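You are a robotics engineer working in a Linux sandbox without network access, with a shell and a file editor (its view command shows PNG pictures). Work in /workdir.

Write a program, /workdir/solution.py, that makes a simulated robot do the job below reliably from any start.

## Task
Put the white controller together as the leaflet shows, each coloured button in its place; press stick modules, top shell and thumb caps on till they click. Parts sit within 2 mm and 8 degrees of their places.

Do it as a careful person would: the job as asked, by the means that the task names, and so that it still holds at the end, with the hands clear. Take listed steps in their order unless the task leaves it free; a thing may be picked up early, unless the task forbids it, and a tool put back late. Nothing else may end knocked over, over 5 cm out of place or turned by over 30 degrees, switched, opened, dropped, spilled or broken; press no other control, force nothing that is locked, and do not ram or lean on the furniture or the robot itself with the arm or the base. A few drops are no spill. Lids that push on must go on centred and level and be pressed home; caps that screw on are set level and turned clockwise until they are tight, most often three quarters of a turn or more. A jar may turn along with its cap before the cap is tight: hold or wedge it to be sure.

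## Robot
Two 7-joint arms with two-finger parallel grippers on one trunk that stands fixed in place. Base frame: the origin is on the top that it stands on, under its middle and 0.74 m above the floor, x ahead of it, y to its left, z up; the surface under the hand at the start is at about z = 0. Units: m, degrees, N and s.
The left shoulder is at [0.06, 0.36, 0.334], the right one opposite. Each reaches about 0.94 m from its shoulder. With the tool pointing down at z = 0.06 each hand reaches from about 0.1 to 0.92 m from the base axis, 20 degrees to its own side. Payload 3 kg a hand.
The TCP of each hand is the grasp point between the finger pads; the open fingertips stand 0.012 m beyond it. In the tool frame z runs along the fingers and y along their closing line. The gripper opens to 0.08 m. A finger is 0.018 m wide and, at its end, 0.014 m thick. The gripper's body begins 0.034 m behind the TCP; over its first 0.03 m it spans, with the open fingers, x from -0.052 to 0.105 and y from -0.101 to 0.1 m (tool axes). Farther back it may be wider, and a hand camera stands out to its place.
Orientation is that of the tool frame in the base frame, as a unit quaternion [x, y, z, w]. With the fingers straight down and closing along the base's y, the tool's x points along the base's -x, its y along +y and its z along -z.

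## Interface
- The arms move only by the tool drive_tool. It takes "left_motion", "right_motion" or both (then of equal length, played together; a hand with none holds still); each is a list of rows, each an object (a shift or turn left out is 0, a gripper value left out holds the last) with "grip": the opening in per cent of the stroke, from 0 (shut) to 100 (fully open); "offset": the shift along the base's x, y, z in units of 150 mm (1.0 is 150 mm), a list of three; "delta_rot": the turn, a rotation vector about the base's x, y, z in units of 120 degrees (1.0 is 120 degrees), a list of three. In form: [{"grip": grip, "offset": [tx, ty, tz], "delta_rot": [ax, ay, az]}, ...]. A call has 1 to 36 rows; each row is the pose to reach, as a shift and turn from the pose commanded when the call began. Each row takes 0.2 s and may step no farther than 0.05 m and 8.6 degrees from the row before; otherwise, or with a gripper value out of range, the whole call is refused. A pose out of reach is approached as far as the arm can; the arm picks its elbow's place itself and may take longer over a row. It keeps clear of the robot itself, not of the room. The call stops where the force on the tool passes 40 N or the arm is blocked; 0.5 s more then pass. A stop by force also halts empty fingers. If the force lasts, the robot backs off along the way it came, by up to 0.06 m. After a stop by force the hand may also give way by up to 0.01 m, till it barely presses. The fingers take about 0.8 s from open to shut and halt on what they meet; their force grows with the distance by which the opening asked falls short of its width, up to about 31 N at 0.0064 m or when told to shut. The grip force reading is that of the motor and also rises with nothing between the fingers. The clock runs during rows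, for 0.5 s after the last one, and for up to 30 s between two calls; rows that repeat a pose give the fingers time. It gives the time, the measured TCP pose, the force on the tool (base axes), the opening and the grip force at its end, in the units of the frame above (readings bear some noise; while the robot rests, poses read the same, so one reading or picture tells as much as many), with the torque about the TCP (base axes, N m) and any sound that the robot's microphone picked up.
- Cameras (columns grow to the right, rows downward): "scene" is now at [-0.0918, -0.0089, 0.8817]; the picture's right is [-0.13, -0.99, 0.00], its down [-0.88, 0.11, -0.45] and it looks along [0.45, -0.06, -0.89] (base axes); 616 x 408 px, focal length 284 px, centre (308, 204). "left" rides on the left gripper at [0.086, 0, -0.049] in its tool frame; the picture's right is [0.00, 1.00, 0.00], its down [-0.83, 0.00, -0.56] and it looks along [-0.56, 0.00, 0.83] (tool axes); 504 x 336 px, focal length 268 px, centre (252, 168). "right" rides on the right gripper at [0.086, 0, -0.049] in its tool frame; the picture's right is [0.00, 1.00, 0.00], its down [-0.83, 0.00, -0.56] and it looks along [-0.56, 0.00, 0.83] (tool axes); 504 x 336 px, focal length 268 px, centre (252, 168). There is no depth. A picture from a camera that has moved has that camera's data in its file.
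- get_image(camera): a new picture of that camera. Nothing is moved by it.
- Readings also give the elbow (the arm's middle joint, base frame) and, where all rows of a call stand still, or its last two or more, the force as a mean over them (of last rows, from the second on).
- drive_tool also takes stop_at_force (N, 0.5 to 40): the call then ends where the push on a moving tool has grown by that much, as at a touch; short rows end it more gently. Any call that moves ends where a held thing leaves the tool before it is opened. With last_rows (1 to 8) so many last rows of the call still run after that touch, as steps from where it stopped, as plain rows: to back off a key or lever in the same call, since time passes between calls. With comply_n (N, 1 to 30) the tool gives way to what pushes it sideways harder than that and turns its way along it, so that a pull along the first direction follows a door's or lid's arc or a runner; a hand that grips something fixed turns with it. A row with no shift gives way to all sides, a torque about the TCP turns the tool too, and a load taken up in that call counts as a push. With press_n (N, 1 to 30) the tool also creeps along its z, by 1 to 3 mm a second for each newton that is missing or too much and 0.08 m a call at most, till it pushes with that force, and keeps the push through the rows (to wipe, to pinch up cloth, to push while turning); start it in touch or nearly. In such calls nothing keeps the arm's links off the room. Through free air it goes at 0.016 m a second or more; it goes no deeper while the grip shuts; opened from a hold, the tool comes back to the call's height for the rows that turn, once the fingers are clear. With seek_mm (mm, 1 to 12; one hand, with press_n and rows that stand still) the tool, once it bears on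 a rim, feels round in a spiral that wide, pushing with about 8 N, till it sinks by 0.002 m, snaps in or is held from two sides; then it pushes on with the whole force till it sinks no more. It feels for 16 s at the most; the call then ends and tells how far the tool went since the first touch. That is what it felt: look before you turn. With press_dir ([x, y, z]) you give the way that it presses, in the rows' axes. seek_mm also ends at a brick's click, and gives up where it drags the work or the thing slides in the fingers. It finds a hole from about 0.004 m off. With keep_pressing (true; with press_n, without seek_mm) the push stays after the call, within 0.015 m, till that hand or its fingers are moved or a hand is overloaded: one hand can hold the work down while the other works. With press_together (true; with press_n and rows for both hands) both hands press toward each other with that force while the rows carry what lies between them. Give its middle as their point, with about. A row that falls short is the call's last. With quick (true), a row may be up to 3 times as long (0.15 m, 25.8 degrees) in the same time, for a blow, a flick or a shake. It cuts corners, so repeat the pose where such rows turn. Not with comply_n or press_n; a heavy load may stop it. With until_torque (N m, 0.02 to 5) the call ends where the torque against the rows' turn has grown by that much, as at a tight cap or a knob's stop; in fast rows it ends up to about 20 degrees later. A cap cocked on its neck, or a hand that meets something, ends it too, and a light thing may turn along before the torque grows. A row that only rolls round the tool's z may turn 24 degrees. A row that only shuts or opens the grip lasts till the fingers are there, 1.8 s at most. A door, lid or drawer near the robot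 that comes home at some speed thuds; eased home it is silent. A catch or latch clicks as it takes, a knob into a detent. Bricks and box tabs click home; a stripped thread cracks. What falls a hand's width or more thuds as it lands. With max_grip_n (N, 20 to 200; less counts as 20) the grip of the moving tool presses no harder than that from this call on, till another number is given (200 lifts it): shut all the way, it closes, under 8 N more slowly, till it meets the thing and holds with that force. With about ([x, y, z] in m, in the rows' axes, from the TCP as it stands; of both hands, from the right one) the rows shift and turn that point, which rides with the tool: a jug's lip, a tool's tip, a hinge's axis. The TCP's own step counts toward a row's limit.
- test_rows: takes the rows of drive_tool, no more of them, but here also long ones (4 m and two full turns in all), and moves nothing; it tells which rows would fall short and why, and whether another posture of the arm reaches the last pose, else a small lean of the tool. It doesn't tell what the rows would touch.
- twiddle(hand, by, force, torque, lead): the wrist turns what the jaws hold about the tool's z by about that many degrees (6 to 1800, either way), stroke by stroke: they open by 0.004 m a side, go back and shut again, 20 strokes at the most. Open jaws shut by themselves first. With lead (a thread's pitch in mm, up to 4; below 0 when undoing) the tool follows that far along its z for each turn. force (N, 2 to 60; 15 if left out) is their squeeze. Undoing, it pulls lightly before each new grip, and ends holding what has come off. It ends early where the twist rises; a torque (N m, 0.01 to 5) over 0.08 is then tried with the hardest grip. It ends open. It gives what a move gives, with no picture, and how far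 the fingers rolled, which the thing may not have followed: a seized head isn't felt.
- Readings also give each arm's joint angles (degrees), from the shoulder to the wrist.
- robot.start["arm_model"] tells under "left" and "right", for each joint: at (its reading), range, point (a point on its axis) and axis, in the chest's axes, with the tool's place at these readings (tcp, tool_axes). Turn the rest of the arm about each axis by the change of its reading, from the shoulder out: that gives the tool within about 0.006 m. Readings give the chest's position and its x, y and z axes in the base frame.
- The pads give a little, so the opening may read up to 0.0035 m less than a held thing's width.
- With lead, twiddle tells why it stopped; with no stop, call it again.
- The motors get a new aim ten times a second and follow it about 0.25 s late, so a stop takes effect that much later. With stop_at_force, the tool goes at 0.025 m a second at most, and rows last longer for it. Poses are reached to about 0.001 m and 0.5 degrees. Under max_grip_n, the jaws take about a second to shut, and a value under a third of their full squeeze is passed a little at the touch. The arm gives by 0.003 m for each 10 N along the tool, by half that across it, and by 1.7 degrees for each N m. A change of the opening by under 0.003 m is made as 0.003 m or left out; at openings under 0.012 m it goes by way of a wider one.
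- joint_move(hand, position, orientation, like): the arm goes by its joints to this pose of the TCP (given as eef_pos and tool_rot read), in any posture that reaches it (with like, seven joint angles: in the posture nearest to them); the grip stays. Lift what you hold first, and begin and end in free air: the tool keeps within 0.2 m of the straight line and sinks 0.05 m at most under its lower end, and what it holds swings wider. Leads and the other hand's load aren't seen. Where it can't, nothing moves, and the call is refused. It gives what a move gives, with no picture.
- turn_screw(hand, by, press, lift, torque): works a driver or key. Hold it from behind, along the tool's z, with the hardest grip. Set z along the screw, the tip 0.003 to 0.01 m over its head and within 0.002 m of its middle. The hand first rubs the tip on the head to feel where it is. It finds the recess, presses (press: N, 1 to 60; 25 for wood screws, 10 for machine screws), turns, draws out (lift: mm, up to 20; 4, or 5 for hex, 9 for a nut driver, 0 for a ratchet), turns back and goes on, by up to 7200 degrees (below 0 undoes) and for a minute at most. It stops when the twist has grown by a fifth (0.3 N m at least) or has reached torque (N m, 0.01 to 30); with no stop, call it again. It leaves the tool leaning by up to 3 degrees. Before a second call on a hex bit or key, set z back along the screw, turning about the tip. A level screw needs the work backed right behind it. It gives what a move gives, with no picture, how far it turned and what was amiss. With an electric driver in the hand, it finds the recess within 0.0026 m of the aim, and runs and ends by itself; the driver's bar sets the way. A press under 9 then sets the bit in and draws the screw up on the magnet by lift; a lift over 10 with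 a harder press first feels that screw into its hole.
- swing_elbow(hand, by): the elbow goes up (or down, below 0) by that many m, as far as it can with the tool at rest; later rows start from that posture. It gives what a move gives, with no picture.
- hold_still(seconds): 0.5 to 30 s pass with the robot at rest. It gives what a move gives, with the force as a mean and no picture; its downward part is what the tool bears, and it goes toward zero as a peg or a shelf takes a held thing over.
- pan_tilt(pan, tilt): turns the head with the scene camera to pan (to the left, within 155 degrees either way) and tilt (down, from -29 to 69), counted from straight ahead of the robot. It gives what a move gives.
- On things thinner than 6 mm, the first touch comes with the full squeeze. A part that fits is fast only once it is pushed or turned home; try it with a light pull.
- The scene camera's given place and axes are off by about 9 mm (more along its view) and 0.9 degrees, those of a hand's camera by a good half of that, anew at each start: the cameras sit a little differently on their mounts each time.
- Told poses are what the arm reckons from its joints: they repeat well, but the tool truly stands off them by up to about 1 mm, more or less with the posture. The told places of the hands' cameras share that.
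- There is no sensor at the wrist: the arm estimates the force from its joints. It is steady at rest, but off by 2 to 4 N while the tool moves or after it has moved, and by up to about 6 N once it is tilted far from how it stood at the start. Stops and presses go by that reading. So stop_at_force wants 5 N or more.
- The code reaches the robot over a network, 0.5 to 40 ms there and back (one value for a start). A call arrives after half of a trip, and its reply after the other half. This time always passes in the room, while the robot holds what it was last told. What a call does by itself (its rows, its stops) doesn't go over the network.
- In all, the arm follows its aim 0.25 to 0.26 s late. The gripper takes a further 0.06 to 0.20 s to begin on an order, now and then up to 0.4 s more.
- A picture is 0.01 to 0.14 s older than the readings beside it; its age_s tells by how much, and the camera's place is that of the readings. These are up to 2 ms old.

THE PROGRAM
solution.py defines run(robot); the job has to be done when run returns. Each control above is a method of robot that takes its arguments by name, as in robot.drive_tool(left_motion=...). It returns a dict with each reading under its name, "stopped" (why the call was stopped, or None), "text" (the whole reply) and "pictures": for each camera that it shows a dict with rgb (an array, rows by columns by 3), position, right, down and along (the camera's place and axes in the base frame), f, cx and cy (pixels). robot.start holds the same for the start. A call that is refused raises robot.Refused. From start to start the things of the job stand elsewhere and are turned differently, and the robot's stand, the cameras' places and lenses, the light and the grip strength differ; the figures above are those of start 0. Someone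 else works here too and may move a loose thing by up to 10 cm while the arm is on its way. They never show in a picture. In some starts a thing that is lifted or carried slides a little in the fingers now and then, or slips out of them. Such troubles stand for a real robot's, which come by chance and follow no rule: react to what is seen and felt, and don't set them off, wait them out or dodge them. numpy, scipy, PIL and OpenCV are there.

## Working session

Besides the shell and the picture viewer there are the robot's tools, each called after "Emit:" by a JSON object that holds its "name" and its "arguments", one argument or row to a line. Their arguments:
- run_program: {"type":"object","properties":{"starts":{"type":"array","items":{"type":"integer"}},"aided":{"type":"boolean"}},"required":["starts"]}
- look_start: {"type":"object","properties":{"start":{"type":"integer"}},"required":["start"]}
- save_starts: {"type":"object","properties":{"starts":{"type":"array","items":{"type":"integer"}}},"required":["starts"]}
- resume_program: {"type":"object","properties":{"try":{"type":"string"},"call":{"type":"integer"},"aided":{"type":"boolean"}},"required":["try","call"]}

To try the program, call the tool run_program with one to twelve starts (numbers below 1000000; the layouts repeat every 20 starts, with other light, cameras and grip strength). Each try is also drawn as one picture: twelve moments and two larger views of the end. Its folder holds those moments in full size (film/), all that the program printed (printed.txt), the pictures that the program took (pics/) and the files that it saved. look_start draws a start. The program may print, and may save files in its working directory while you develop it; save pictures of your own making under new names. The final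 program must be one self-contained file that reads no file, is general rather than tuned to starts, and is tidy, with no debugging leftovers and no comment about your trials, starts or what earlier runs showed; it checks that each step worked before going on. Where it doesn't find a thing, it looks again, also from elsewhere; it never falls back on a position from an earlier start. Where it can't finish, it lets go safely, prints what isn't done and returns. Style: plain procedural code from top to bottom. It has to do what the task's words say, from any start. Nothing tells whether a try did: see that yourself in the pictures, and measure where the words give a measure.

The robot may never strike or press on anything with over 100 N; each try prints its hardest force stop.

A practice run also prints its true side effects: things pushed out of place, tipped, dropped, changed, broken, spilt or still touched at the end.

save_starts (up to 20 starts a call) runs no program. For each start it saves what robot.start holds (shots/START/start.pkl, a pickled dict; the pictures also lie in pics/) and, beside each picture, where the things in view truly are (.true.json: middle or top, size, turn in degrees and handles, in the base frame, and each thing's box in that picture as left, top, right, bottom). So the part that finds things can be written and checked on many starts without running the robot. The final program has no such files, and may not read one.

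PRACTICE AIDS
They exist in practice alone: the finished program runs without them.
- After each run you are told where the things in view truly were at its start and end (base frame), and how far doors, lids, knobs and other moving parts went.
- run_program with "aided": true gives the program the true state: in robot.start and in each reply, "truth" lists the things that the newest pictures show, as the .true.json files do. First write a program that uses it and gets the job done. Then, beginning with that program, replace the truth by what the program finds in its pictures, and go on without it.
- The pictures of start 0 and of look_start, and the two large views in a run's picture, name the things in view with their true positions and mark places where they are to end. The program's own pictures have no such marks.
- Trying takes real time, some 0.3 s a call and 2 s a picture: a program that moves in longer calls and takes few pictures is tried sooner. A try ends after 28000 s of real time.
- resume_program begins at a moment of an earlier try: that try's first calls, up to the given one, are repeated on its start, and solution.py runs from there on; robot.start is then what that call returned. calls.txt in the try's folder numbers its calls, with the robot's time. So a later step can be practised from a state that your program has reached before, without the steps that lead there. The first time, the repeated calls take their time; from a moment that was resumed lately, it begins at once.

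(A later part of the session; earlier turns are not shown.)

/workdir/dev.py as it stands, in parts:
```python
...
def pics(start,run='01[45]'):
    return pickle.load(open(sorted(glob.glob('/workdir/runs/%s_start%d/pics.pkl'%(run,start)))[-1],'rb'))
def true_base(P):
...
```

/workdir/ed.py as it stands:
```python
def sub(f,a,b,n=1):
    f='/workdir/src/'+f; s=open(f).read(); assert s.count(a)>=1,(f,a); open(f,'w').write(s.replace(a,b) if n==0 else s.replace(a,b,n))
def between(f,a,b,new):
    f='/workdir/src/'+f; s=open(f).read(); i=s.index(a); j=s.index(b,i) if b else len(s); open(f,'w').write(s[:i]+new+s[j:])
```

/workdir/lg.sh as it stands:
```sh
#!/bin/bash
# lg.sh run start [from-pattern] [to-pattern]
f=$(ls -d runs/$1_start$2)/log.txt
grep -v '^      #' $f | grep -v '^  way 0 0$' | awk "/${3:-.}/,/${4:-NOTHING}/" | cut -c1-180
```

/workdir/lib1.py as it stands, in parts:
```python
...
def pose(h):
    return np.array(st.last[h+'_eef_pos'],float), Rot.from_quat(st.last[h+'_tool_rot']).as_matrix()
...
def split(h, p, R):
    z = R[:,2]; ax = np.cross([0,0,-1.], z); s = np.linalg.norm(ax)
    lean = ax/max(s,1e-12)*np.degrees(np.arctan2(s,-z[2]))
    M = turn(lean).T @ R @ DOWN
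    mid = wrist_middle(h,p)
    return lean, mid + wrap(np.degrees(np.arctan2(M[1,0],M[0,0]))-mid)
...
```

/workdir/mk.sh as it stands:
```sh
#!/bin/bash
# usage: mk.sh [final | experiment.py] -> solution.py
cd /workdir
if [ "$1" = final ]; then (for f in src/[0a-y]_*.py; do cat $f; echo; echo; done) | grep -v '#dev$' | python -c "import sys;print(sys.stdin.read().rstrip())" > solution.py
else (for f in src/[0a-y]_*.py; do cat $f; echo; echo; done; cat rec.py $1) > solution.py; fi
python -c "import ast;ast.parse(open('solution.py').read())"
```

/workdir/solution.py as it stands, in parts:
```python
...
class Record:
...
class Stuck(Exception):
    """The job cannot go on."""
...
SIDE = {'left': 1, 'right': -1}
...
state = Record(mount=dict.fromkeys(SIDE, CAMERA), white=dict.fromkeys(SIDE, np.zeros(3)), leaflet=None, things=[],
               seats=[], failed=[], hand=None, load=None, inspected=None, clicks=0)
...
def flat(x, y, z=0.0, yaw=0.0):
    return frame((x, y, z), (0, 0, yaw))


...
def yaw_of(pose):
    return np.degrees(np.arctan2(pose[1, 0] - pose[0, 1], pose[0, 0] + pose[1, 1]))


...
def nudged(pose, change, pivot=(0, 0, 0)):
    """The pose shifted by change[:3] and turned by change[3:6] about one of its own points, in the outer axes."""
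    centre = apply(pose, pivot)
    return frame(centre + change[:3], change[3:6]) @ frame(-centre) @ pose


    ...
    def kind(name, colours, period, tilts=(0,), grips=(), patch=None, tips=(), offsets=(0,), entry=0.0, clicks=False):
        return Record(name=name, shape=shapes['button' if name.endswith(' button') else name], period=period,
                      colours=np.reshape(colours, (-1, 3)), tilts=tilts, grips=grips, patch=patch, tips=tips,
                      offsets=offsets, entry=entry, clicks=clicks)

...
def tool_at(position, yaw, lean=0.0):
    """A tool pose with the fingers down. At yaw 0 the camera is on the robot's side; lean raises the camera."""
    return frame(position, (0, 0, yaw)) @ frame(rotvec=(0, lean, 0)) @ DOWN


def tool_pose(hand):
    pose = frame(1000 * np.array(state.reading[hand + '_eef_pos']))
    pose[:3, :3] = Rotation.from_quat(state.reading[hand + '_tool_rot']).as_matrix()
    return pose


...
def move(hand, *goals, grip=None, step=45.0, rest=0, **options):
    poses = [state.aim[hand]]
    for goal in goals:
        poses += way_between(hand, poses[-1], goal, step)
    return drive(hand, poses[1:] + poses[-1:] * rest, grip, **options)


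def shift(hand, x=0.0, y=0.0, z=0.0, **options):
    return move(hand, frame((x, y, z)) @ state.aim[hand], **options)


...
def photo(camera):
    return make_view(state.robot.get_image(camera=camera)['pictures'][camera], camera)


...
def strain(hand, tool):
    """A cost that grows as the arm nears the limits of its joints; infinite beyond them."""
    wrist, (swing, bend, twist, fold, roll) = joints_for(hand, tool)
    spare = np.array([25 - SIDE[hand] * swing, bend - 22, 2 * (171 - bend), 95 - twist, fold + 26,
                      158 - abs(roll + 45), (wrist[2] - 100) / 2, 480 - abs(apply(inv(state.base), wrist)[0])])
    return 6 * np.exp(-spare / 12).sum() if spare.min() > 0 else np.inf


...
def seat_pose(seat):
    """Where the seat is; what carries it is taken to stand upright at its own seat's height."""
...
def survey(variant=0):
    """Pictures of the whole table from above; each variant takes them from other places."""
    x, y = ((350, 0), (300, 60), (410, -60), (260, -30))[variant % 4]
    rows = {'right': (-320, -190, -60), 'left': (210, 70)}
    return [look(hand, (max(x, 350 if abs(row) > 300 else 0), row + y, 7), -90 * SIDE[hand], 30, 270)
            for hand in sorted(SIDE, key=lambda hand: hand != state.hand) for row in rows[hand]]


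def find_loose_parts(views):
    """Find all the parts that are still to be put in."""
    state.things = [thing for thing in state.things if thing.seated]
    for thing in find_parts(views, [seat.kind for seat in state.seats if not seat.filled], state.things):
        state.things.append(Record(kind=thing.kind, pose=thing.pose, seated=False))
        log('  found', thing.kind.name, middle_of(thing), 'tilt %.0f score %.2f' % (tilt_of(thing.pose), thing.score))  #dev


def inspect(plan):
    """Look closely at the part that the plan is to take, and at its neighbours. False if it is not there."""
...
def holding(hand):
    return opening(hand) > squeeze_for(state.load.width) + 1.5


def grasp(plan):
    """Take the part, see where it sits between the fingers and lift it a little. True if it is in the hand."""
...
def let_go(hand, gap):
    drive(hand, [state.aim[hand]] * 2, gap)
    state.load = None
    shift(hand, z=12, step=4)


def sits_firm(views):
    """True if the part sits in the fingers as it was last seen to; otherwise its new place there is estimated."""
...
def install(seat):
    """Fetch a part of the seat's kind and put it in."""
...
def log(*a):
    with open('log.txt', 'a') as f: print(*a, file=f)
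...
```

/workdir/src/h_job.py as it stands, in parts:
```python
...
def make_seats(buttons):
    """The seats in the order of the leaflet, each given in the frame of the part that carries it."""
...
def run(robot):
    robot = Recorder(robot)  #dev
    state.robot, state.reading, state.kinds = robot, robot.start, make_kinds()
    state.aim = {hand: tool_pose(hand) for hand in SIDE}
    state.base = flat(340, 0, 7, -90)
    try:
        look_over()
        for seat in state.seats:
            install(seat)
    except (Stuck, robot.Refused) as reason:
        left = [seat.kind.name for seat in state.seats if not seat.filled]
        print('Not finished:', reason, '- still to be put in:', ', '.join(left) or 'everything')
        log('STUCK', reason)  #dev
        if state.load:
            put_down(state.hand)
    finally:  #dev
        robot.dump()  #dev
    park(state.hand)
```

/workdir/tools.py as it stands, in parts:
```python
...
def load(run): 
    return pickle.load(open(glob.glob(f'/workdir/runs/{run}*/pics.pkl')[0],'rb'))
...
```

```bash
cd /workdir && for s in 0 10; do echo == $s; grep -E "STEP|taken|held|SLID|LOST" runs/019_start$s/log.txt | cut -c1-120; done; echo; grep -E "SLID" runs/01[789]_start*/log.txt; grep -B8 -A3 LOST runs/019_start0/log.txt | cut -c1-220; grep -B4 -A1 LOST runs/019_start10/log.txt | cut -c1-220 | tail -14
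```

```text
== 0
STEP battery t=82
  taken 0.75 [-0.19 -0.14  0.01] gap 29.2
  held 0.83 [ 0.05  0.02 -0.01] [ 0.06 -0.    0.07]
  taken 0.85 [ 0.54 -0.05  0.07] gap 44.8
  held 0.82 [ 0.03 -0.37  0.04] [-0.03  0.08  0.14]
STEP motor t=152
  taken 0.64 [-0.12 -0.19 -0.01] gap 18.9
  held 0.67 [-0.19  0.07  0.02] [ 0.07  0.03 -0.38]
STEP motor t=197
  taken 0.68 [-0.05 -0.14  0.02] gap 18.9
  held 0.66 [0.   0.02 0.02] [-0.05  0.09 -0.46]
STEP board t=229
  taken 0.49 [-1.28 -0.43 -0.2 ] gap 45.1
  held 0.54 [-0.29 -0.1  -0.08] [ 0.29 -0.45 -0.13]
  taken 0.53 [-0.68  0.05 -0.33] gap 45.1
      #185 r drive  [338.3  90.4  77.9] err [-0.2  0.6 -0.3] F [0.3, -0.8, -1.4] gap 38.5 [ 75  24 -15 131  13  27 -41] 
  LOST
== 10
STEP battery t=78
  taken 0.80 [ 0.21 -0.14  0.06] gap 44.8
  held 0.74 [-0.   -0.04  0.07] [0.03 0.11 0.11]
STEP motor t=123
  taken 0.72 [-0.39 -0.07  0.05] gap 18.5
  held 0.61 [-0.14 -0.02  0.05] [-0.   -0.08 -0.08]
  taken 0.56 [-0.83 -0.12 -0.  ] gap 18.8
  held 0.63 [0.11 0.02 0.02] [-0.14 -0.04 -0.19]
  held 0.65 [ 0.02  0.04 -0.  ] [-0.05 -0.03 -0.01]
  held 0.68 [-0.01 -0.02 -0.01] [-0.04 -0.01 -0.06]
  held 0.58 [0.41 0.02 0.02] [-0.02 -0.01 -0.09]
STEP motor t=223
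  taken 0.61 [ 0.05 -0.28 -0.02] gap 19.0
  held 0.58 [-0.03 -0.04 -0.01] [-0.    0.1   0.01]
  taken 0.59 [-0.55 -0.09  0.01] gap 18.7
  held 0.60 [0.09 0.   0.03] [0.01 0.11 0.99]
STEP board t=328
  taken 0.51 [-1.23  0.05 -0.11] gap 45.0
      #215 r drive  [271.3 227.7  57.2] err [-54.4 150.9 -17.3] F [0.1, 1.7, 1.7] gap 38.6 [  67   37    3  110   -3   3
  LOST
  taken 0.46 [-0.96 -0.29 -0.13] gap 45.0
      #245 r drive  [287.1 184.6  62.5] err [-38.1 106.8 -12. ] F [0.5, 1.8, 0.9] gap 38.2 [  73   32   -5  118    6   3
  LOST
  taken 0.41 [0.9  0.19 0.01] gap 45.0
      #274 r drive  [336.   55.6  78. ] err [-2.2  5.7 -1.2] F [-0.5, 1.4, 1.0] gap 38.2 [ 82  21 -23 137  21  25 -54] {
  LOST

runs/019_start1/log.txt:  SLID 0.71 [-1.29 -1.19  0.85] [-0.24  0.57  0.03]
runs/019_start1/log.txt:  SLID 0.70 [-0.08  1.29  0.11] [0.05 0.54 0.  ]
runs/019_start1/log.txt:  SLID 0.80 [ 0.14 -1.18  0.09] [-0.28  0.65  0.01]
runs/019_start1/log.txt:  SLID 0.81 [ 0.5   1.13 -0.2 ] [0.97 0.96 0.  ]
runs/019_start4/log.txt:  SLID 0.70 [ 0.55 -1.06  4.01] [ 0.4  -0.02 -0.01]
runs/019_start4/log.txt:  SLID 0.71 [-2.6  -0.19  5.56] [ 0.32 -0.16 -0.  ]
      #179 r drive  [287.1 246.1  32.4] err [-0.   0.1 -0.6] F [0.5, -0.4, -1.6] gap 57.3 [ 86  44 -17 102  21  36  -3] 
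      #180 r drive {'stop_at_force': 8} [286.8 246.   24.9] err [-0.3  0.   0.1] F [-0.1, -0.6, -0.5] gap 57.3 [ 85  45 -17 102  21  36  -4] 
      #181 r drive {'stop_at_force': 8} [287.2 246.3  20. ] err [0.1 0.3 0.2] F [0.4, -1.0, -0.4] gap 57.3 [ 85  46 -16 102  21  35  -4] 
      #182 r drive  [287.1 246.3  19.9] err [-0.   0.3  0.1] F [0.6, -1.1, -0.3] gap 45.1 [ 85  46 -16 102  21  35  -4] 
  taken 0.53 [-0.68  0.05 -0.33] gap 45.1
      #184 r drive  [287.1 245.9  29.4] err [-0.  -0.1 -0.4] F [-0.5, -2.3, -1.7] gap 45.1 [ 85  45 -17 102  21  36  -3] 
  way 0 0
      #185 r drive  [338.3  90.4  77.9] err [-0.2  0.6 -0.3] F [0.3, -0.8, -1.4] gap 38.5 [ 75  24 -15 131  13  27 -41] {'stopped': 'stopped in r', 'stopped in row 11 (right': 'the held thing left the tool; the commanded
  LOST
      #186 r drive  [338.4  90.7  78. ] err [0.1 0.3 0.1] F [0.3, -1.2, -1.6] gap 56.2 [ 75  24 -15 131  13  27 -40] 
      #187 r drive  [338.3  90.5  90.2] err [0.  0.1 0.3] F [-0.6, 0.0, -0.1] gap 56.2 [ 75  22 -16 131  12  28 -40] 
  way 0 0
--
  taken 0.46 [-0.96 -0.29 -0.13] gap 45.0
      #244 r drive  [268.  242.3  29.5] err [ 0.2 -0.  -0.3] F [0.3, 2.5, 0.2] gap 45.0 [  67   42    4  105   -5   33 -184] {'hardest press of base, t': '52 N'}
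  way 0 0
      #245 r drive  [287.1 184.6  62.5] err [-38.1 106.8 -12. ] F [0.5, 1.8, 0.9] gap 38.2 [  73   32   -5  118    6   30 -147] {'stopped': 'stopped in r', 'hardest press of base, t': '52 N', 'stopped in row 10 (right': 
  LOST
      #246 r drive  [287.5 185.   62.6] err [0.4 0.4 0.1] F [0.5, 1.9, 0.9] gap 56.2 [  73   32   -5  118    6   30 -147] {'hardest press of base, t': '52 N'}
--
  taken 0.41 [0.9  0.19 0.01] gap 45.0
      #273 r drive  [279.4 195.3  29.9] err [-0.2 -0.2 -0.4] F [-0.3, 1.8, -0.8] gap 45.0 [  65   37    3  115   -4   28 -152] {'hardest press of base, t': '52 N'}
  way 0 0
      #274 r drive  [336.   55.6  78. ] err [-2.2  5.7 -1.2] F [-0.5, 1.4, 1.0] gap 38.2 [ 82  21 -23 137  21  25 -54] {'stopped': 'stopped in r', 'hardest press of base, t': '52 N', 'stopped in row 21 (right': 'the held
  LOST
      #275 r drive  [336.   55.6  78. ] err [0. 0. 0.] F [-0.3, 1.3, 1.0] gap 56.2 [ 82  21 -23 137  21  25 -54] {'hardest press of base, t': '52 N'}
```

```bash
cd /workdir && grep -E "STEP|taken|held|SLID|LOST" runs/019_start4/log.txt | cut -c1-120; grep -B12 -A3 LOST runs/018_start0/log.txt | cut -c1-220; grep -E "STEP|seen|plan" runs/019_start0/log.txt | sed -n 8,30p
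```

```text
STEP battery t=84
  taken 0.75 [-0.31 -0.07  0.02] gap 44.7
  held 0.79 [ 0.12 -0.07  0.02] [-0.02 -0.01  0.16]
STEP motor t=142
  taken 0.59 [-0.94 -0.28 -0.01] gap 18.7
  held 0.61 [ 0.03  0.01 -0.  ] [-0.09 -0.    0.02]
STEP motor t=174
  taken 0.72 [ 0.11 -0.22  0.05] gap 18.7
  held 0.54 [ 0.07 -0.27  0.03] [-0.01 -0.03 -0.56]
  taken 0.23 [ 1.81  0.07 -1.12] gap 18.7
  held 0.29 [0.26 0.03 0.01] [0.   0.01 0.08]
  taken 0.65 [-0.56 -0.29  0.01] gap 18.7
  held 0.62 [-0.12  0.06  0.02] [ 0.01  0.   -0.26]
STEP board t=311
  taken 0.55 [-0.12 -0.07 -0.1 ] gap 45.1
  held 0.52 [ 0.04 -0.04 -0.03] [-0.28 -0.11  0.03]
STEP module t=344
  taken 0.61 [-0.18  0.04 -0.22] gap 14.9
  held 0.51 [ 0.19  0.02 -0.  ] [-0.02  0.03  0.27]
  taken 0.49 [-1.32  0.04  0.  ] gap 14.7
  held 0.51 [ 0.13  0.02 -0.03] [ 0.02  0.03 -0.34]
STEP module t=411
  taken 0.61 [-0.02 -0.28  0.01] gap 14.7
  held 0.60 [ 0.04 -0.    0.01] [ 0.07 -0.01 -0.01]
STEP direction pad t=508
  taken 0.39 [-0.79 -0.17  0.  ] gap 23.1
  held 0.49 [0.28 0.06 0.01] [ 0.06 -0.14 -0.23]
  taken 0.59 [-0.97 -0.26 -0.01] gap 23.1
  held 0.55 [-0.06 -0.08  0.  ] [ 0.03 -0.1   0.09]
STEP button pad t=568
  taken 0.62 [-0.99  0.07 -0.1 ] gap 38.0
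  held 0.61 [ 0.17 -0.01 -0.12] [-0.03 -0.17 -0.13]
  held 0.58 [ 0.04 -0.   -0.07] [-0.07 -0.21  0.05]
STEP teal button t=616
  taken 0.77 [-1.33 -0.02 -0.  ] gap 8.4
  held 0.70 [ 0.09 -0.03 -0.01] [ 0.01  0.03 -0.  ]
  taken 0.40 [-1.99  0.89 -0.01] gap 8.2
  held 0.18 [ 0.27 -0.3   0.  ] [ 0.02  0.01 -0.  ]
  SLID 0.70 [ 0.55 -1.06  4.01] [ 0.4  -0.02 -0.01]
  held 0.84 [0.01 0.01 0.01] [ 0.01 -0.03  0.  ]
  taken 0.62 [-1.33  0.    0.  ] gap 8.4
  held 0.70 [ 0.   -0.06 -0.01] [ 0.    0.06 -0.01]
  held 0.54 [-0.    0.01 -0.01] [ 0.    0.03 -0.  ]
  taken 0.35 [-0.39 -0.05 -0.  ] gap 8.2
  held 0.20 [-0.52 -0.04 -0.02] [ 0.01  0.02 -0.  ]
  SLID 0.71 [-2.6  -0.19  5.56] [ 0.32 -0.16 -0.  ]
  held 0.84 [0.07 0.   0.  ] [ 0.03 -0.01 -0.01]
  taken 0.73 [-0.53  0.11  0.02] gap 8.4
  held 0.76 [ 0.12 -0.16  0.01] [-0.01  0.03  0.  ]
STEP yellow button t=770
  taken 0.60 [-0.19 -0.01  0.01] gap 8.4
  held 0.55 [ 0.1  -0.05  0.01] [ 0.02 -0.01 -0.  ]
STEP purple button t=802
  taken 0.84 [-0.83  0.01  0.01] gap 8.4
  held 0.65 [0.07 0.02 0.  ] [0.01 0.02 0.  ]
STEP orange button t=833
  taken 0.77 [-1.42  0.01 -0.01] gap 8.4
  held 0.66 [ 0.17 -0.03 -0.01] [ 0.01  0.07 -0.02]
  held 0.60 [ 0.11 -0.01 -0.01] [ 0.    0.04 -0.01]
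  held 0.63 [ 0.2   0.17 -0.  ] [ 0.01  0.02 -0.01]
  held 0.57 [ 0.03 -0.2  -0.01] [ 0.    0.03 -0.01]
STEP top shell t=891
  taken 0.59 [-0.03  0.2  -0.58] gap 57.3
  held 0.65 [ 0.18 -0.09 -0.21] [ 0.28  0.04 -0.02]
STEP cap t=928
  taken 0.47 [-0.86  0.01 -0.02] gap 13.4
  held 0.61 [ 0.15  0.18 -0.  ] [-0.06  0.29 -0.02]
STEP cap t=959
  taken 0.58 [-0.89  0.72 -0.02] gap 13.7
  held 0.64 [ 0.14 -0.6  -0.01] [ 0.08  0.02 -0.01]
      #76 r drive  [472.   45.9  42.4] err [-0.1 -0.1 -0. ] F [1.0, 0.5, -1.2] gap 30.0 [ 47  33  -2 120   2  27  36] 
  seen motor [467.66  46.92  19.09] moved [-4.42  0.9   8.41] tilt 0.0 yaw 64 score 0.54
  plan right direct [467.66  46.92  30.34   0.     0.     0.     3.83] 30
  way 0 0
      #78 r drive  [467.8  46.4  60.2] err [ 0.1 -0.5 -0.1] F [0.2, -0.3, -1.3] gap 30.0 [ 48  30  -3 121   3  28  39] 
      #79 r drive  [467.7  46.4  60.2] err [ 0.  -0.5 -0.1] F [0.1, -0.3, -1.2] gap 30.0 [ 48  30  -3 121   3  28  39] 
      #80 r drive {'stop_at_force': 8} [467.5  46.8  35.2] err [-0.2 -0.1 -0.1] F [-0.5, -0.4, -1.2] gap 30.0 [ 48  34  -2 120   3  26  39] 
      #81 r drive {'stop_at_force': 8} [467.4  46.5  30.7] err [-0.3 -0.4  0.4] F [-1.2, -1.4, -0.9] gap 30.0 [ 48  34  -2 120   3  26  39] 
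      #82 r drive  [467.4  46.5  30.8] err [-0.3 -0.4  0.5] F [-1.1, -1.0, -0.6] gap 18.5 [ 48  34  -2 120   3  26  39] 
      #83 r drive  [467.6  46.8  40.4] err [-0.1 -0.1  0.1] F [0.1, -0.1, -2.1] gap 18.5 [ 48  33  -2 120   3  27  39] 
  way 0 0
      #84 r drive  [425.1  50.9  69.1] err [101.5 -10.8  -6.2] F [-0.1, -0.3, -0.8] gap 11.5 [ 42  26   6 127  -6  27   7] {'stopped': 'stopped in r', 'stopped in row 9 (right ': 'the held thing left the tool; the comman
  LOST
      #85 r drive  [425.1  51.   69.1] err [0.  0.1 0. ] F [0.2, 0.1, -0.7] gap 29.6 [ 42  26   6 127  -6  27   7] 
      #86 r drive  [424.5  50.8  80.9] err [-0.6 -0.1 -0.2] F [0.6, -0.5, -0.9] gap 29.6 [ 42  25   6 127  -6  28   7] 
  way 0 0
STEP motor t=152
  plan right direct [470.24  45.63  23.13   0.     0.     0.   -23.45] 30
  seen motor [467.97  47.06  18.68] moved [-2.87  1.72  6.82] tilt 0.0 yaw 63 score 0.57
  plan right direct [467.97  47.06  29.93   0.     0.     0.   -27.34] 30
STEP motor t=197
  plan right direct [399.08 -95.35  29.93   0.     0.     0.   131.41] 30
  seen motor [398.51 -94.62  18.68] moved [-0.57  0.73  0.  ] tilt 0.0 yaw -166 score 0.55
  plan right direct [398.51 -94.62  29.93   0.     0.     0.   133.55] 30
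STEP board t=229
  plan right move [272.76 224.85  20.13   0.     0.     0.   129.22] 56.3
  seen board [271.82 226.5    9.98] moved [0.49 0.24 0.  ] tilt 0.0 yaw 129 score 0.57
  plan right move [273.25 225.09  20.13   0.     0.     0.   129.1 ] 56.3
  plan right direct [286.58 245.75  19.83   0.     0.     0.    60.1 ] 56.3
  seen board [277.25 228.6    9.98] moved [0.44 0.29 0.  ] tilt 0.0 yaw -120 score 0.46
  plan right direct [287.12 246.    19.83   0.     0.     0.    59.81] 56.3
  plan left move [ 347.75  106.04   20.13    0.      0.      0.   -103.62] 51.3
  seen board [341.89 104.18   9.98] moved [-6.07 -1.81  0.  ] tilt 0.0 yaw -101 score 0.24
  plan left move [ 351.26  108.09   20.13    0.      0.      0.   -100.81] 51.3
  seen board [340.1   93.9    9.98] moved [-9.88 -6.29  0.  ] tilt 0.0 yaw -100 score 0.21
```

```bash
cd /workdir && ls runs/019_start10; sed -n 200,216p runs/019_start10/calls.txt | cut -c1-200; for s in 0 1 2 4 5 7 8 10 11 12; do echo $s $(grep -A12 "STEP board" runs/019_start$s/log.txt | grep -E "seen|plan" | tail -2 | cut -c1-75); done; grep -h "seen" runs/01[789]_start*/log.txt | awk '{print $NF}' | sort -n | head -50 | tr '\n' ' '; grep "seen" runs/01[789]_start*/log.txt | awk '$NF<0.35' | cut -c6-170
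```

```text
calls.txt
film
film.png
log.txt
pics
pics.pkl
printed.txt
solution.py
200 326.6 s drive_tool
201 326.6 s get_image
202 328.5 s drive_tool
203 328.5 s get_image
204 332.4 s drive_tool
205 333.7 s swing_elbow
206 333.7 s get_image
207 335.7 s drive_tool
208 335.7 s get_image
209 338.1 s drive_tool
210 339.0 s drive_tool
211 340.1 s drive_tool
212 341.7 s drive_tool
213 341.7 s get_image
214 342.9 s drive_tool
215 344.2 s drive_tool
216 345.3 s drive_tool
0 seen board [271.82 226.5 9.98] moved [0.49 0.24 0. ] tilt 0.0 yaw 129 plan right move [273.25 225.09 20.13 0. 0. 0. 129.1 ] 56.3
1 seen board [273.09 110.35 10.36] moved [0.13 0.22 0. ] tilt 0.0 yaw -90 plan left direct [272.85 90.35 20.21 0. 0. 0. -90.05] 56.3
2 seen board [273.34 210.19 10.44] moved [0.51 0.3 0. ] tilt 0.0 yaw -90 plan right direct [273.27 230.19 20.29 0. 0. 0. 89.59] 56.3
4 seen board [259.01 148.84 10.13] moved [ 0.11 -0.38 0. ] tilt 0.0 yaw plan right direct [239.04 149.87 19.98 0. 0. 0. 176.44] 56.3
5 seen board [273.63 209.63 10.44] moved [ 1.26 -0.22 0. ] tilt 0.0 yaw plan right direct [273.43 229.63 20.29 0. 0. 0. 89.94] 56.3
7 seen board [266.54 191.13 10.01] moved [-0.17 0.47 0. ] tilt 0.0 yaw plan right direct [279.11 206.69 19.86 0. 0. 0. 231.68] 56.3
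8 seen board [273.45 209.81 9.98] moved [0.55 0.21 0. ] tilt 0.0 yaw -90 plan right direct [273.19 229.81 19.83 0. 0. 0. 90.11] 56.3
10 seen board [262.12 211.86 9.96] moved [ 0.7 -0.08 0. ] tilt 0.0 yaw plan right direct [267.87 237.22 19.81 0. 0. 0. 257.72] 56.3
11 seen board [225.91 199.09 10.19] moved [ 0.75 -0.04 0. ] tilt 0.0 yaw plan right direct [215.82 181.82 20.04 0. 0. 0. 239.08] 56.3
12 seen board [273.39 160.45 10.11] moved [-0.11 1.08 0. ] tilt 0.0 yaw plan right direct [273.19 180.45 19.96 0. 0. 0. 89.96] 56.3
0.03 0.11 0.12 0.12 0.12 0.13 0.13 0.16 0.16 0.18 0.18 0.19 0.19 0.20 0.21 0.21 0.21 0.22 0.24 0.24 0.25 0.25 0.25 0.26 0.26 0.26 0.26 0.27 0.28 0.28 0.28 0.28 0.28 0.29 0.29 0.30 0.30 0.30 0.30 0.32 0.32 0.32 0.33 0.33 0.33 0.33 0.34 0.34 0.35 0.36 017_start14/log.txt:  seen board [273.19 210.44   9.9 ] moved [ 0.25 -0.44 -0.06] tilt 0.0 yaw -90 score 0.33
018_start6/log.txt:  seen motor [436.4   30.22  17.55] moved [ 0.12 -0.66  0.04] tilt 91.7 yaw -59 score 0.34
018_start6/log.txt:  seen board [273.09 209.28  10.49] moved [ 0.41 -0.26 -0.16] tilt 0.0 yaw -91 score 0.30
019_start0/log.txt:  seen board [341.89 104.18   9.98] moved [-6.07 -1.81  0.  ] tilt 0.0 yaw -101 score 0.24
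019_start0/log.txt:  seen board [340.1   93.9    9.98] moved [-9.88 -6.29  0.  ] tilt 0.0 yaw -100 score 0.21
019_start10/log.txt:  seen board [344.74  73.18   9.96] moved [-11.79  -0.     0.  ] tilt 0.0 yaw -169 score 0.24
019_start10/log.txt:  seen board [356.91  75.15   9.96] moved [ 1.97 -0.21  0.  ] tilt 0.0 yaw -166 score 0.18
019_start11/log.txt:  seen module [ 267.48 -206.37   18.14] moved [-0.41  0.06  0.  ] tilt 0.0 yaw -151 score 0.30
019_start11/log.txt:  seen module [ 267.38 -206.14   18.14] moved [-0.61  0.81  0.  ] tilt 0.0 yaw 29 score 0.29
019_start11/log.txt:  seen module [ 267.55 -206.56   18.14] moved [-0.67 -0.11  0.  ] tilt 0.0 yaw 29 score 0.32
019_start12/log.txt:  seen button pad [ 279.62 -363.64    2.16] moved [-0.12  0.14  0.  ] tilt 0.0 yaw 14 score 0.32
019_start3/log.txt:  seen board [296.35 220.35   9.73] moved [ 1.95 -0.27  0.  ] tilt 0.0 yaw -78 score 0.32
019_start3/log.txt:  seen module [ 272.7  -252.      7.43] moved [ 0.53 -5.09 -6.19] tilt 90.2 yaw -86 score 0.12
019_start3/log.txt:  seen button pad [ 280.68 -249.6     7.87] moved [-1.12  0.25  1.37] tilt 16.0 yaw 48 score 0.13
019_start3/log.txt:  seen button pad [ 280.83 -249.62    7.7 ] moved [-0.42 -1.25  0.95] tilt 16.5 yaw 48 score 0.13
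019_start3/log.txt:  seen button pad [ 280.34 -250.18    7.09] moved [ 0.54 -2.21  1.23] tilt 16.1 yaw 48 score 0.12
019_start4/log.txt:  seen teal button [341.58   3.02  37.07] moved [-0.21  0.41  1.14] tilt 1.6 yaw 44 score 0.33
019_start4/log.txt:  seen teal button [340.33   3.36  37.63] moved [-0.3   0.38  1.28] tilt 2.9 yaw 45 score 0.33
019_start5/log.txt:  seen direction pad [ 300.34 -321.39    8.59] moved [1.01 0.44 0.  ] tilt 0.0 yaw -3 score 0.22
019_start5/log.txt:  seen direction pad [ 300.41 -321.57    8.59] moved [0.86 0.26 0.  ] tilt 0.0 yaw -3 score 0.29
019_start5/log.txt:  seen direction pad [ 300.16 -321.48    8.59] moved [ 0.69 -0.23  0.  ] tilt 0.0 yaw -3 score 0.26
019_start5/log.txt:  seen direction pad [ 300.23 -321.78    8.59] moved [ 0.3  -0.11  0.  ] tilt 0.0 yaw 87 score 0.30
019_start5/log.txt:  seen direction pad [ 300.34 -321.3     8.59] moved [0.85 0.16 0.  ] tilt 0.0 yaw 87 score 0.30
019_start5/log.txt:  seen direction pad [ 300.21 -321.54    8.59] moved [0.89 0.24 0.  ] tilt 0.0 yaw -3 score 0.33
019_start5/log.txt:  seen button pad [ 279.14 -211.79   10.54] moved [ 0.51  0.15 -0.  ] tilt 0.0 yaw 33 score 0.26
019_start5/log.txt:  seen button pad [ 279.29 -211.88   10.54] moved [0.66 0.11 0.  ] tilt 0.0 yaw 33 score 0.16
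019_start5/log.txt:  seen button pad [ 278.98 -211.48   10.54] moved [0.28 0.37 0.  ] tilt 0.0 yaw 33 score 0.16
019_start5/log.txt:  seen button pad [ 279.01 -211.66   10.54] moved [0.08 0.44 0.  ] tilt 0.0 yaw 33 score 0.19
019_start5/log.txt:  seen button pad [ 279.22 -212.02   10.54] moved [ 0.61 -0.06  0.  ] tilt 0.0 yaw 32 score 0.19
019_start5/log.txt:  seen button pad [ 279.14 -211.97   10.54] moved [0.36 0.03 0.  ] tilt 0.0 yaw 33 score 0.18
019_start5/log.txt:  seen button pad [ 279.06 -211.78   10.54] moved [0.25 0.03 0.  ] tilt 0.0 yaw 33 score 0.21
019_start6/log.txt:  seen motor [426.15  92.69  17.99] moved [-1.14  4.9  -1.55] tilt 90.8 yaw -170 score 0.03
019_start6/log.txt:  seen board [274.4  209.01  10.85] moved [1.96 0.03 0.  ] tilt 0.0 yaw -89 score 0.25
019_start6/log.txt:  seen module [ 293.2  -163.91   14.96] moved [-0.84  0.62 -1.16] tilt 90.5 yaw -53 score 0.27
019_start6/log.txt:  seen direction pad [ 162.45 -251.      9.  ] moved [-0.68  0.47  0.  ] tilt 0.0 yaw 86 score 0.34
019_start6/log.txt:  seen direction pad [ 308.73 -213.45   17.05] moved [-0.49 -0.98  0.  ] tilt 0.0 yaw 90 score 0.25
019_start6/log.txt:  seen direction pad [ 308.4  -212.53   17.05] moved [-1.62  1.    0.  ] tilt 0.0 yaw -1 score 0.28
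019_start6/log.txt:  seen direction pad [ 307.63 -212.8    17.05] moved [-2.07 -0.21  0.  ] tilt 0.0 yaw -0 score 0.21
019_start6/log.txt:  seen direction pad [ 308.31 -212.74   17.05] moved [-1.98  0.86  0.  ] tilt 0.0 yaw 0 score 0.28
019_start6/log.txt:  seen direction pad [ 308.36 -212.78   17.05] moved [-1.73  0.65  0.  ] tilt 0.0 yaw 0 score 0.28
019_start6/log.txt:  seen direction pad [ 308.3  -212.28   17.05] moved [-1.77  1.08  0.  ] tilt 0.0 yaw -1 score 0.26
019_start6/log.txt:  seen direction pad [ 308.   -212.91   17.05] moved [-1.79 -0.21  0.  ] tilt 0.0 yaw -1 score 0.25
019_start7/log.txt:  seen direction pad [ 300.67 -253.12    9.09] moved [-6.1   2.92  0.93] tilt 93.5 yaw 14 score 0.12
019_start7/log.txt:  seen direction pad [ 306.28 -252.63   12.68] moved [ 0.74 -0.73  1.95] tilt 25.2 yaw 20 score 0.26
019_start7/log.txt:  seen direction pad [ 306.65 -252.74   12.33] moved [-0.17 -0.28 -0.18] tilt 24.4 yaw 21 score 0.28
019_start7/log.txt:  seen direction pad [ 306.35 -252.43   12.72] moved [-0.42 -0.47  0.79] tilt 25.2 yaw 21 score 0.20
019_start7/log.txt:  seen direction pad [ 300.82 -252.97    9.51] moved [-5.97  3.08  1.35] tilt 92.5 yaw 13 score 0.11
019_start7/log.txt:  seen direction pad [ 306.68 -252.45   12.97] moved [ 0.56 -0.5   0.28] tilt 24.5 yaw 21 score 0.28
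```

```bash
cd /workdir && cat > resume.py <<'EOF'
# usage: python resume.py RUN START CALL [experiment.py]  -> solution.py that goes on from that picture
import sys, pickle, base64, zlib, subprocess, numpy as np
run,s,call=sys.argv[1],int(sys.argv[2]),int(sys.argv[3])
P=pickle.load(open('/workdir/runs/%s_start%d/pics.pkl'%(run,s),'rb'))
p=min(P,key=lambda p:abs(p['call']-call))
def plain(x):
    if isinstance(x,np.ndarray): return x.tolist()
    if isinstance(x,dict): return {k:plain(v) for k,v in x.items()}
    if isinstance(x,(list,tuple)): return [plain(v) for v in x]
    if isinstance(x,np.generic): return x.item()
    return x
d=plain({k:p[k] for k in ('mount','white','base','leaflet','things','read','cam','call')})
subprocess.run(['./mk.sh'],check=True)
open('solution.py','a').write('''
SAVED=%r
def look_over():
    p=SAVED; A=np.array
    state.mount.update({k:A(v) for k,v in p['mount'].items()}); state.white={k:A(v) for k,v in p['white'].items()}
    state.base=A(p['base']); state.leaflet=A(p['leaflet'])
    state.things=[Record(kind=state.kinds[n],pose=A(pose),seated=seated) for n,pose,seated,held in p['things']]
    state.robot.last=state.reading=p['read']; state.robot.n=p['call']; state.aim={h:tool_pose(h) for h in SIDE}; state.hand=p['cam']
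    state.seats=make_seats([state.kinds[c+' button'] for c in ('teal','yellow','purple','orange')])
    for t in state.things[1:]:
        if t.seated:
            s=min((s for s in state.seats if s.kind is t.kind and not s.filled and (s.parent is None or s.parent.filled)),key=lambda s:norm(seat_pose(s)[:3,3]-t.pose[:3,3])) if False else None
    todo=[t for t in state.things[1:] if t.seated]
    for s in state.seats:
        if s.parent is None or s.parent.filled:
            near=[t for t in todo if t.kind is s.kind and norm(seat_pose(s)[:3,3]-t.pose[:3,3])<6]
            if near: s.filled=near[0]; s.clicked=s.kind.clicks
    experiment()
def experiment(): pass
'''%d+(open(sys.argv[4]).read() if len(sys.argv)>4 else ''))
src=open('solution.py').read().replace("state.aim = {hand: tool_pose(hand) for hand in SIDE}\n    state.base = flat(340","state.base = flat(340")
open('solution.py','w').write(src)
print('resume at call',p['call'],p['name'])
EOF
python - <<'EOF'
from ed import *
sub('h_job.py',"""        for seat in state.seats:
            install(seat)""","""        for seat in state.seats:
            if not seat.filled:
                install(seat)""")
EOF
cat > exp/board.py <<'EOF'
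def experiment():
    hand='right'; thing=[t for t in state.things if t.kind.name=='board'][0]; kind=thing.kind
    for tip,offset in ((0.9,26),(0.9,0),(0.1,26),(0.9,26),(0.1,26),(0.9,0)):
        for _ in range(2):
            level=flat(*thing.pose[:3,3],yaw_of(thing.pose))
            opts=[(strain(hand,level@h),k,h) for k,h in enumerate(flat(0,0,0,turn-90)@tool_at((o,0,tip+12),0) for turn in (90,270) for o in (offset,-offset))]
            hold=min(opts,key=lambda o:(round(o[0]),o[1]))[2]
            plan=Record(hand=hand,thing=thing,width=46.3,gap=56.3,tool=level@hold,held=inv(hold),turn=None)
            if _==0 and not inspect(plan):
                find_loose_parts(survey(0)); thing=[t for t in state.things if t.kind.name=='board'][0]
        log('TRY',tip,offset,state.reading['t'])
        if not grasp(plan): continue
        log('grip force',state.reading['right_gripper_force'])
        for k in range(3):
            if holding(hand): shift(hand,z=12,step=25)
            if holding(hand): shift(hand,x=20,step=25); shift(hand,x=-20,step=25)
            if holding(hand): move(hand,nudged(state.aim[hand],np.array([0,0,0,0,0,-20.])),state.aim[hand])
            if holding(hand): shift(hand,z=-12,step=25)
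            if holding(hand): sits_firm([photo(hand)])
        log('STILL' if holding(hand) else 'LOST',state.reading['t'])
        if holding(hand): shift(hand,z=-10,step=3,stop_at_force=7)
        let_go(hand,56.3)
    raise Stuck('end')
EOF
python resume.py 019 10 208 exp/board.py
```

```text
resume at call 208 pick
```

Emit:
{"name": "resume_program", "arguments": {
  "try": "019_start10",
  "call": 208
}}

```text
start 10: the program ran to its end; ended at 541 s after 124 calls; force stops 0; side effects: none; picture: runs/020_start10/film.png
truly, at the start (base frame, m): rumble motor middle [0.47, -0.041, 0.019], turned 1.0 degrees; rumble motor middle [0.498, 0.015, 0.01], turned 88.0 degrees; controller battery middle [0.409, -0.15, 0.011], turned -118.0 degrees; controller board middle [0.262, 0.212, 0.011], turned 78.0 degrees; button pad middle [0.449, -0.279, 0.003], turned -110.0 degrees; teal button middle [0.472, -0.128, 0.016], turned -125.0 degrees; direction pad middle [0.375, -0.324, 0.009], turned 89.0 degrees; stick module middle [0.313, -0.1, 0.018], turned -90.0 degrees; stick module middle [0.314, -0.138, 0.015], turned -113.0 degrees; top shell middle [0.397, 0.21, 0.016], turned -90.0 degrees; thumb cap middle [0.257, -0.1, 0.014], turned -90.0 degrees; thumb cap middle [0.258, -0.159, 0.014], turned 56.0 degrees; controller leaflet middle [0.621, 0.038, 0.133], turned -91.0 degrees; seal tester power switch middle [0.855, -0.155, 0.198], turned to -12.0 degrees (shut -12.0, open 12.0); work tray middle [0.345, 0.03, 0.008], turned -90.0 degrees; lower shell middle [0.316, 0.03, 0.017], turned -90.0 degrees
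truly, at the end (base frame, m): rumble motor middle [0.29, 0.089, 0.022], turned -88.0 degrees; rumble motor middle [0.29, -0.028, 0.022], turned -91.0 degrees; controller battery middle [0.335, 0.03, 0.014], turned -90.0 degrees; controller board middle [0.262, 0.213, 0.011], turned 77.0 degrees; button pad middle [0.449, -0.279, 0.003], turned -110.0 degrees; yellow button middle [0.46, 0.078, 0.016], turned -139.0 degrees; purple button middle [0.468, 0.208, 0.016], turned -36.0 degrees; orange button middle [0.406, 0.056, 0.016], turned -36.0 degrees; teal button middle [0.472, -0.128, 0.016], turned -125.0 degrees; direction pad middle [0.375, -0.324, 0.009], turned 89.0 degrees; stick module middle [0.313, -0.1, 0.018], turned -90.0 degrees; stick module middle [0.314, -0.138, 0.015], turned -119.0 degrees; top shell middle [0.397, 0.21, 0.016], turned -90.0 degrees; thumb cap middle [0.257, -0.1, 0.014], turned -90.0 degrees; thumb cap middle [0.258, -0.159, 0.014], turned 56.0 degrees; controller leaflet middle [0.621, 0.038, 0.133], turned -91.0 degrees
truly, parts that move: seal tester power switch turns from -12 (shut) to 12 (open) degrees: -12 at the start, -12 to -12 on the way, -12 at the end
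Not finished: end - still to be put in: board, module, module, direction pad, button pad, teal button, yellow button, purple button, orange button, top shell, cap, cap
```

```bash
cd /workdir && ./lg.sh 020 10; grep -E "#2(1|2)[0-9] " runs/020_start10/log.txt | cut -c1-150 | head -24
```

```text
  seen board [261.78 212.25   9.96] moved [0.36 0.31 0.  ] tilt 0.0 yaw 78 score 0.30
TRY 0.9 26 346.6
  taken 0.33 [-0.19 -0.1  -0.3 ] gap 45.1
grip force 34.5
LOST 355.9
  seen board [262.07 214.17   9.96] moved [ 0.3   1.92 -0.  ] tilt 0.0 yaw 78 score 0.41
TRY 0.9 0 361.7
  taken 0.35 [-1.74 -0.49 -0.11] gap 44.8
grip force 27.5
LOST 372.9
  seen board [261.95 213.72   9.96] moved [-0.12 -0.45  0.  ] tilt 0.0 yaw 76 score 0.28
  found teal button [ 471.81 -128.32   15.41] tilt 0 score 0.82
  found top shell [396.91 209.48  16.06] tilt 0 score 0.72
  found board [261.5  213.46   9.96] tilt 0 score 0.70
  found direction pad [ 374.24 -324.5     8.11] tilt 0 score 0.68
  found button pad [ 448.88 -279.26    2.01] tilt 0 score 0.65
  found purple button [468.18 206.98  15.41] tilt 0 score 0.63
  found cap [ 258.03 -158.75   14.11] tilt 0 score 0.61
  found module [ 313.9  -137.31   15.27] tilt 90 score 0.59
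  found module [312.85 -99.92  17.91] tilt 0 score 0.58
  found yellow button [458.87  77.6   15.41] tilt 0 score 0.54
  found cap [256.91 -99.79  14.11] tilt 0 score 0.51
  found orange button [405.35  55.42  15.41] tilt 0 score 0.50
TRY 0.1 26 398.3
  GRASP FAILED [ 373.81 -280.51 -326.99] 55.9
  seen board [261.69 213.63   9.96] moved [0.19 0.17 0.  ] tilt 0.0 yaw 76 score 0.28
  found teal button [ 471.7  -128.58   15.41] tilt 0 score 0.79
  found direction pad [ 374.33 -324.44    8.11] tilt 0 score 0.72
  found top shell [397.06 209.7   16.06] tilt 0 score 0.72
  found board [261.59 213.69   9.96] tilt 0 score 0.69
  found button pad [ 448.76 -279.25    2.01] tilt 0 score 0.65
  found purple button [468.3  207.09  15.41] tilt 0 score 0.63
  found yellow button [459.32  77.06  15.41] tilt 0 score 0.63
  found cap [ 258.03 -158.88   14.11] tilt 0 score 0.61
  found module [ 313.45 -137.43   15.62] tilt 90 score 0.60
  found module [ 312.94 -100.09   17.91] tilt 0 score 0.59
  found orange button [405.51  55.3   15.41] tilt 0 score 0.56
  found cap [256.9  -99.91  14.11] tilt 0 score 0.50
TRY 0.9 26 439.1
  GRASP FAILED [ 373.64 -279.64 -325.99] 55.9
  seen board [261.68 213.5    9.96] moved [ 0.1  -0.19  0.  ] tilt 0.0 yaw 76 score 0.27
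  found teal button [ 471.82 -128.59   15.41] tilt 0 score 0.79
  found board [261.68 213.26   9.96] tilt 0 score 0.73
  found top shell [396.94 209.45  16.06] tilt 0 score 0.73
  found direction pad [ 374.38 -324.43    8.11] tilt 0 score 0.67
  found button pad [ 448.61 -279.28    2.01] tilt 0 score 0.64
  found purple button [468.1  207.09  15.41] tilt 0 score 0.63
  found cap [ 258.11 -158.99   14.11] tilt 0 score 0.61
  found module [ 313.91 -137.56   15.22] tilt 91 score 0.61
  found module [ 312.95 -100.07   17.91] tilt 0 score 0.58
  found yellow button [458.89  77.73  15.41] tilt 0 score 0.53
  found cap [ 257.03 -100.04   14.11] tilt 0 score 0.51
  found orange button [405.45  55.39  15.41] tilt 0 score 0.49
TRY 0.1 26 480.3
  GRASP FAILED [ 374.24 -280.36 -326.49] 55.9
  seen board [263.84 215.07   5.83] moved [ 2.17  1.81 -4.12] tilt 7.6 yaw 77 score 0.29
  found teal button [ 471.95 -128.28   15.41] tilt 0 score 0.78
  found top shell [396.89 209.54  16.06] tilt 0 score 0.73
  found board [261.56 213.5    9.96] tilt 0 score 0.70
  found direction pad [ 374.3  -324.3     8.11] tilt 0 score 0.68
  found button pad [ 448.73 -279.15    2.01] tilt 0 score 0.65
  found purple button [468.16 207.08  15.41] tilt 0 score 0.64
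  found cap [ 257.95 -158.61   14.11] tilt 0 score 0.60
  found yellow button [459.11  77.6   15.41] tilt 0 score 0.57
  found module [312.9  -99.91  17.91] tilt 0 score 0.56
  found module [ 313.9  -137.28   14.97] tilt 90 score 0.56
  found orange button [405.42  55.58  15.41] tilt 0 score 0.54
  found cap [256.8  -99.59  14.11] tilt 0 score 0.50
TRY 0.9 0 522.3
  GRASP FAILED [ 350.78 -278.51 -323.89] 55.9
STUCK end
      #210 r drive  [275.6 276.1  60.6] err [-0.3 -0.2 -0.4] F [0.8, 0.9, 0.6] gap 56.8 [ 97  48 -29  96  31  44 -24] {'hardest press of base, t': '52
      #211 r elbow [275.2 276.4  60.7] err [-0.7  0.1 -0.3] F [0.1, 1.4, 1.5] gap 56.8 [ 80  43  -9  98  10  40 -12] {'right hand out of reach,': 'row
      #213 r drive  [267.  236.9  32.7] err [-0.2 -0.4 -0.3] F [-0.1, 1.3, 0.8] gap 56.8 [ 79  41  -8 107  10  32 -13] {'hardest press of base, t': '5
      #215 r drive  [267.  236.9  32.7] err [-0.5 -0.7 -0.3] F [-0.1, 1.3, 0.9] gap 56.8 [ 79  41  -8 107  10  32 -13] {'hardest press of base, t': '5
      #216 r drive {'stop_at_force': 8} [267.7 237.8  25. ] err [0.2 0.2 0.2] F [-0.4, 1.3, 0.8] gap 56.8 [ 79  42  -8 106  10  32 -13] {'hardest pres
      #217 r drive {'stop_at_force': 8} [267.5 237.4  19.7] err [-0.  -0.2 -0.1] F [-0.2, 1.4, 1.9] gap 56.8 [ 79  43  -8 106  10  31 -13] {'hardest p
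      #218 r drive  [267.4 237.3  19.8] err [-0.1 -0.3 -0. ] F [-0.3, 1.1, 1.2] gap 45.1 [ 79  43  -8 106  10  32 -13] {'hardest press of base, t': '5
      #220 r drive  [267.4 237.6  29.6] err [-0.1  0.  -0.2] F [0.2, 1.0, 0.1] gap 45.1 [ 79  42  -8 107  10  32 -13] {'hardest press of base, t': '52
      #221 r drive  [267.3 237.   41.6] err [-0.2 -0.6 -0.2] F [-0.4, 1.3, 0.5] gap 46.1 [ 79  40  -8 107   9  33 -13] {'hardest press of base, t': '5
      #222 r drive  [273.6 238.2  41.7] err [-13.9   0.6  -0.1] F [-0.7, 1.9, 1.2] gap 38.3 [ 78  40  -8 106   9  34 -13] {'stopped': 'stopped in r', 
      #223 r drive  [254.  237.8  41.4] err [ 0.4 -0.4 -0.3] F [-1.2, 1.5, 0.7] gap 38.3 [ 80  40  -8 108   9  33 -11] {'hardest press of base, t': '5
      #224 r drive  [253.7 237.9  41.3] err [ 0.1 -0.3 -0.4] F [-1.1, 1.7, 0.5] gap 56.3 [ 80  40  -8 108   9  33 -11] {'hardest press of base, t': '5
      #225 r drive  [253.4 237.8  52.9] err [-0.2 -0.4 -0.8] F [-0.3, 2.1, -0.2] gap 56.3 [ 80  38  -8 109   9  34 -11] {'hardest press of base, t': '
      #226 r drive  [270.5 250.9  61.1] err [-0.  -0.4  0.1] F [-0.9, 2.2, 1.0] gap 56.3 [ 79  39  -8 104   8  37 -12] {'hardest press of base, t': '5
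      #228 r drive  [261.5 211.7  33.4] err [-0.5 -0.5  0.4] F [-0.1, 2.7, 0.6] gap 56.3 [ 78  38  -7 113   9  29 -13] {'hardest press of base, t': '5
```

```bash
cd /workdir && cat > gaps.py <<'EOF'
import re,glob,sys
for f in sorted(glob.glob('runs/%s_start*/log.txt'%sys.argv[1])):
    step='';cur=None;n=0
    for l in open(f):
        if l.startswith('STEP') or l.startswith('TRY'): step=l.strip()
        if 'taken' in l: cur=[float(l.split('gap')[1])]; continue
        m=re.search(r'gap ([\d.]+)',l)
        if cur and m and '#' in l:
            g=float(m.group(1))
            if g>cur[0]+4 or 'held thing left' in l:
                n+=1
                if max(cur)-min(cur)>0.5 or 'held thing left' in l: print(f[5:16],step,cur[:14],g)
                cur=None
            else: cur.append(g)
    print(f,n,'carries')
EOF
python gaps.py '0[12][0789]' | grep -v "STEP cap"; sed -n '/TRY 0.9 0 361/,/LOST/p' runs/020_start10/log.txt | cut -c1-130
```

```text
runs/017_start14/log.txt 0 carries
runs/018_start0/log.txt 0 carries
runs/018_start15/log.txt 0 carries
runs/018_start4/log.txt 0 carries
runs/018_start6/log.txt 0 carries
019_start0/ STEP board t=229 [45.1, 45.1] 38.5
runs/019_start0/log.txt 6 carries
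runs/019_start1/log.txt 32 carries
019_start10 STEP board t=328 [45.0, 45.0] 38.6
019_start10 STEP board t=328 [45.0, 45.0] 38.2
019_start10 STEP board t=328 [45.0, 45.0] 38.2
runs/019_start10/log.txt 8 carries
runs/019_start11/log.txt 9 carries
runs/019_start12/log.txt 17 carries
runs/019_start2/log.txt 7 carries
runs/019_start3/log.txt 10 carries
runs/019_start4/log.txt 23 carries
runs/019_start5/log.txt 8 carries
runs/019_start6/log.txt 11 carries
runs/019_start7/log.txt 6 carries
runs/019_start8/log.txt 16 carries
020_start10 TRY 0.9 26 346.6 [45.1, 45.1, 46.1] 38.3
020_start10 TRY 0.9 0 361.7 [44.8, 44.8, 44.8, 44.8, 44.8, 44.8] 37.9
runs/020_start10/log.txt 2 carries
TRY 0.9 0 361.7
      #230 r drive  [261.7 214.   33.4] err [-0.6 -0.1  0.4] F [-0.1, 2.1, 0.5] gap 56.3 [ 78  38  -7 113   8  30 -13] {'hardest p
      #231 r drive {'stop_at_force': 8} [262.4 214.3  25.1] err [0.1 0.2 0.3] F [0.0, 2.8, 0.6] gap 56.3 [ 78  39  -7 112   9  29 
      #232 r drive {'stop_at_force': 8} [262.6 214.3  20.1] err [0.3 0.2 0.3] F [-0.3, 2.6, 0.0] gap 56.3 [ 77  40  -6 112   9  28
      #233 r drive  [262.6 214.3  20. ] err [0.3 0.2 0.2] F [-0.4, 2.6, 0.0] gap 44.8 [ 77  40  -6 112   9  28 -13] {'hardest pres
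  taken 0.35 [-1.74 -0.49 -0.11] gap 44.8
      #235 r drive  [262.3 214.1  29.6] err [ 0.  -0.  -0.2] F [-0.5, 1.8, -0.6] gap 44.8 [ 78  38  -7 112   8  29 -13] {'hardest 
grip force 27.5
      #236 r drive  [262.1 214.1  41.6] err [-0.2 -0.  -0.2] F [-0.3, 2.1, 0.4] gap 44.8 [ 78  37  -7 113   8  30 -12] {'hardest p
      #237 r drive  [281.9 214.   42.2] err [-0.4 -0.1  0.4] F [-0.8, 2.9, 0.7] gap 44.8 [ 77  38  -8 111   9  31 -15] {'hardest p
      #238 r drive  [262.7 214.1  42.1] err [ 0.4 -0.   0.3] F [0.4, 2.2, 0.4] gap 44.8 [ 79  37  -8 113   9  30 -13] {'hardest pr
      #239 r drive  [262.2 214.1  42.2] err [-0.1 -0.   0.4] F [0.2, 1.1, 0.6] gap 44.8 [ 78  37  -7 113   8  31 -12] {'hardest pr
      #240 r drive  [262.3 213.6  37. ] err [ 0.  -0.5  7.2] F [0.6, 1.5, 0.7] gap 37.9 [ 78  38  -7 113   8  30 -12] {'stopped': 
LOST 372.9
```

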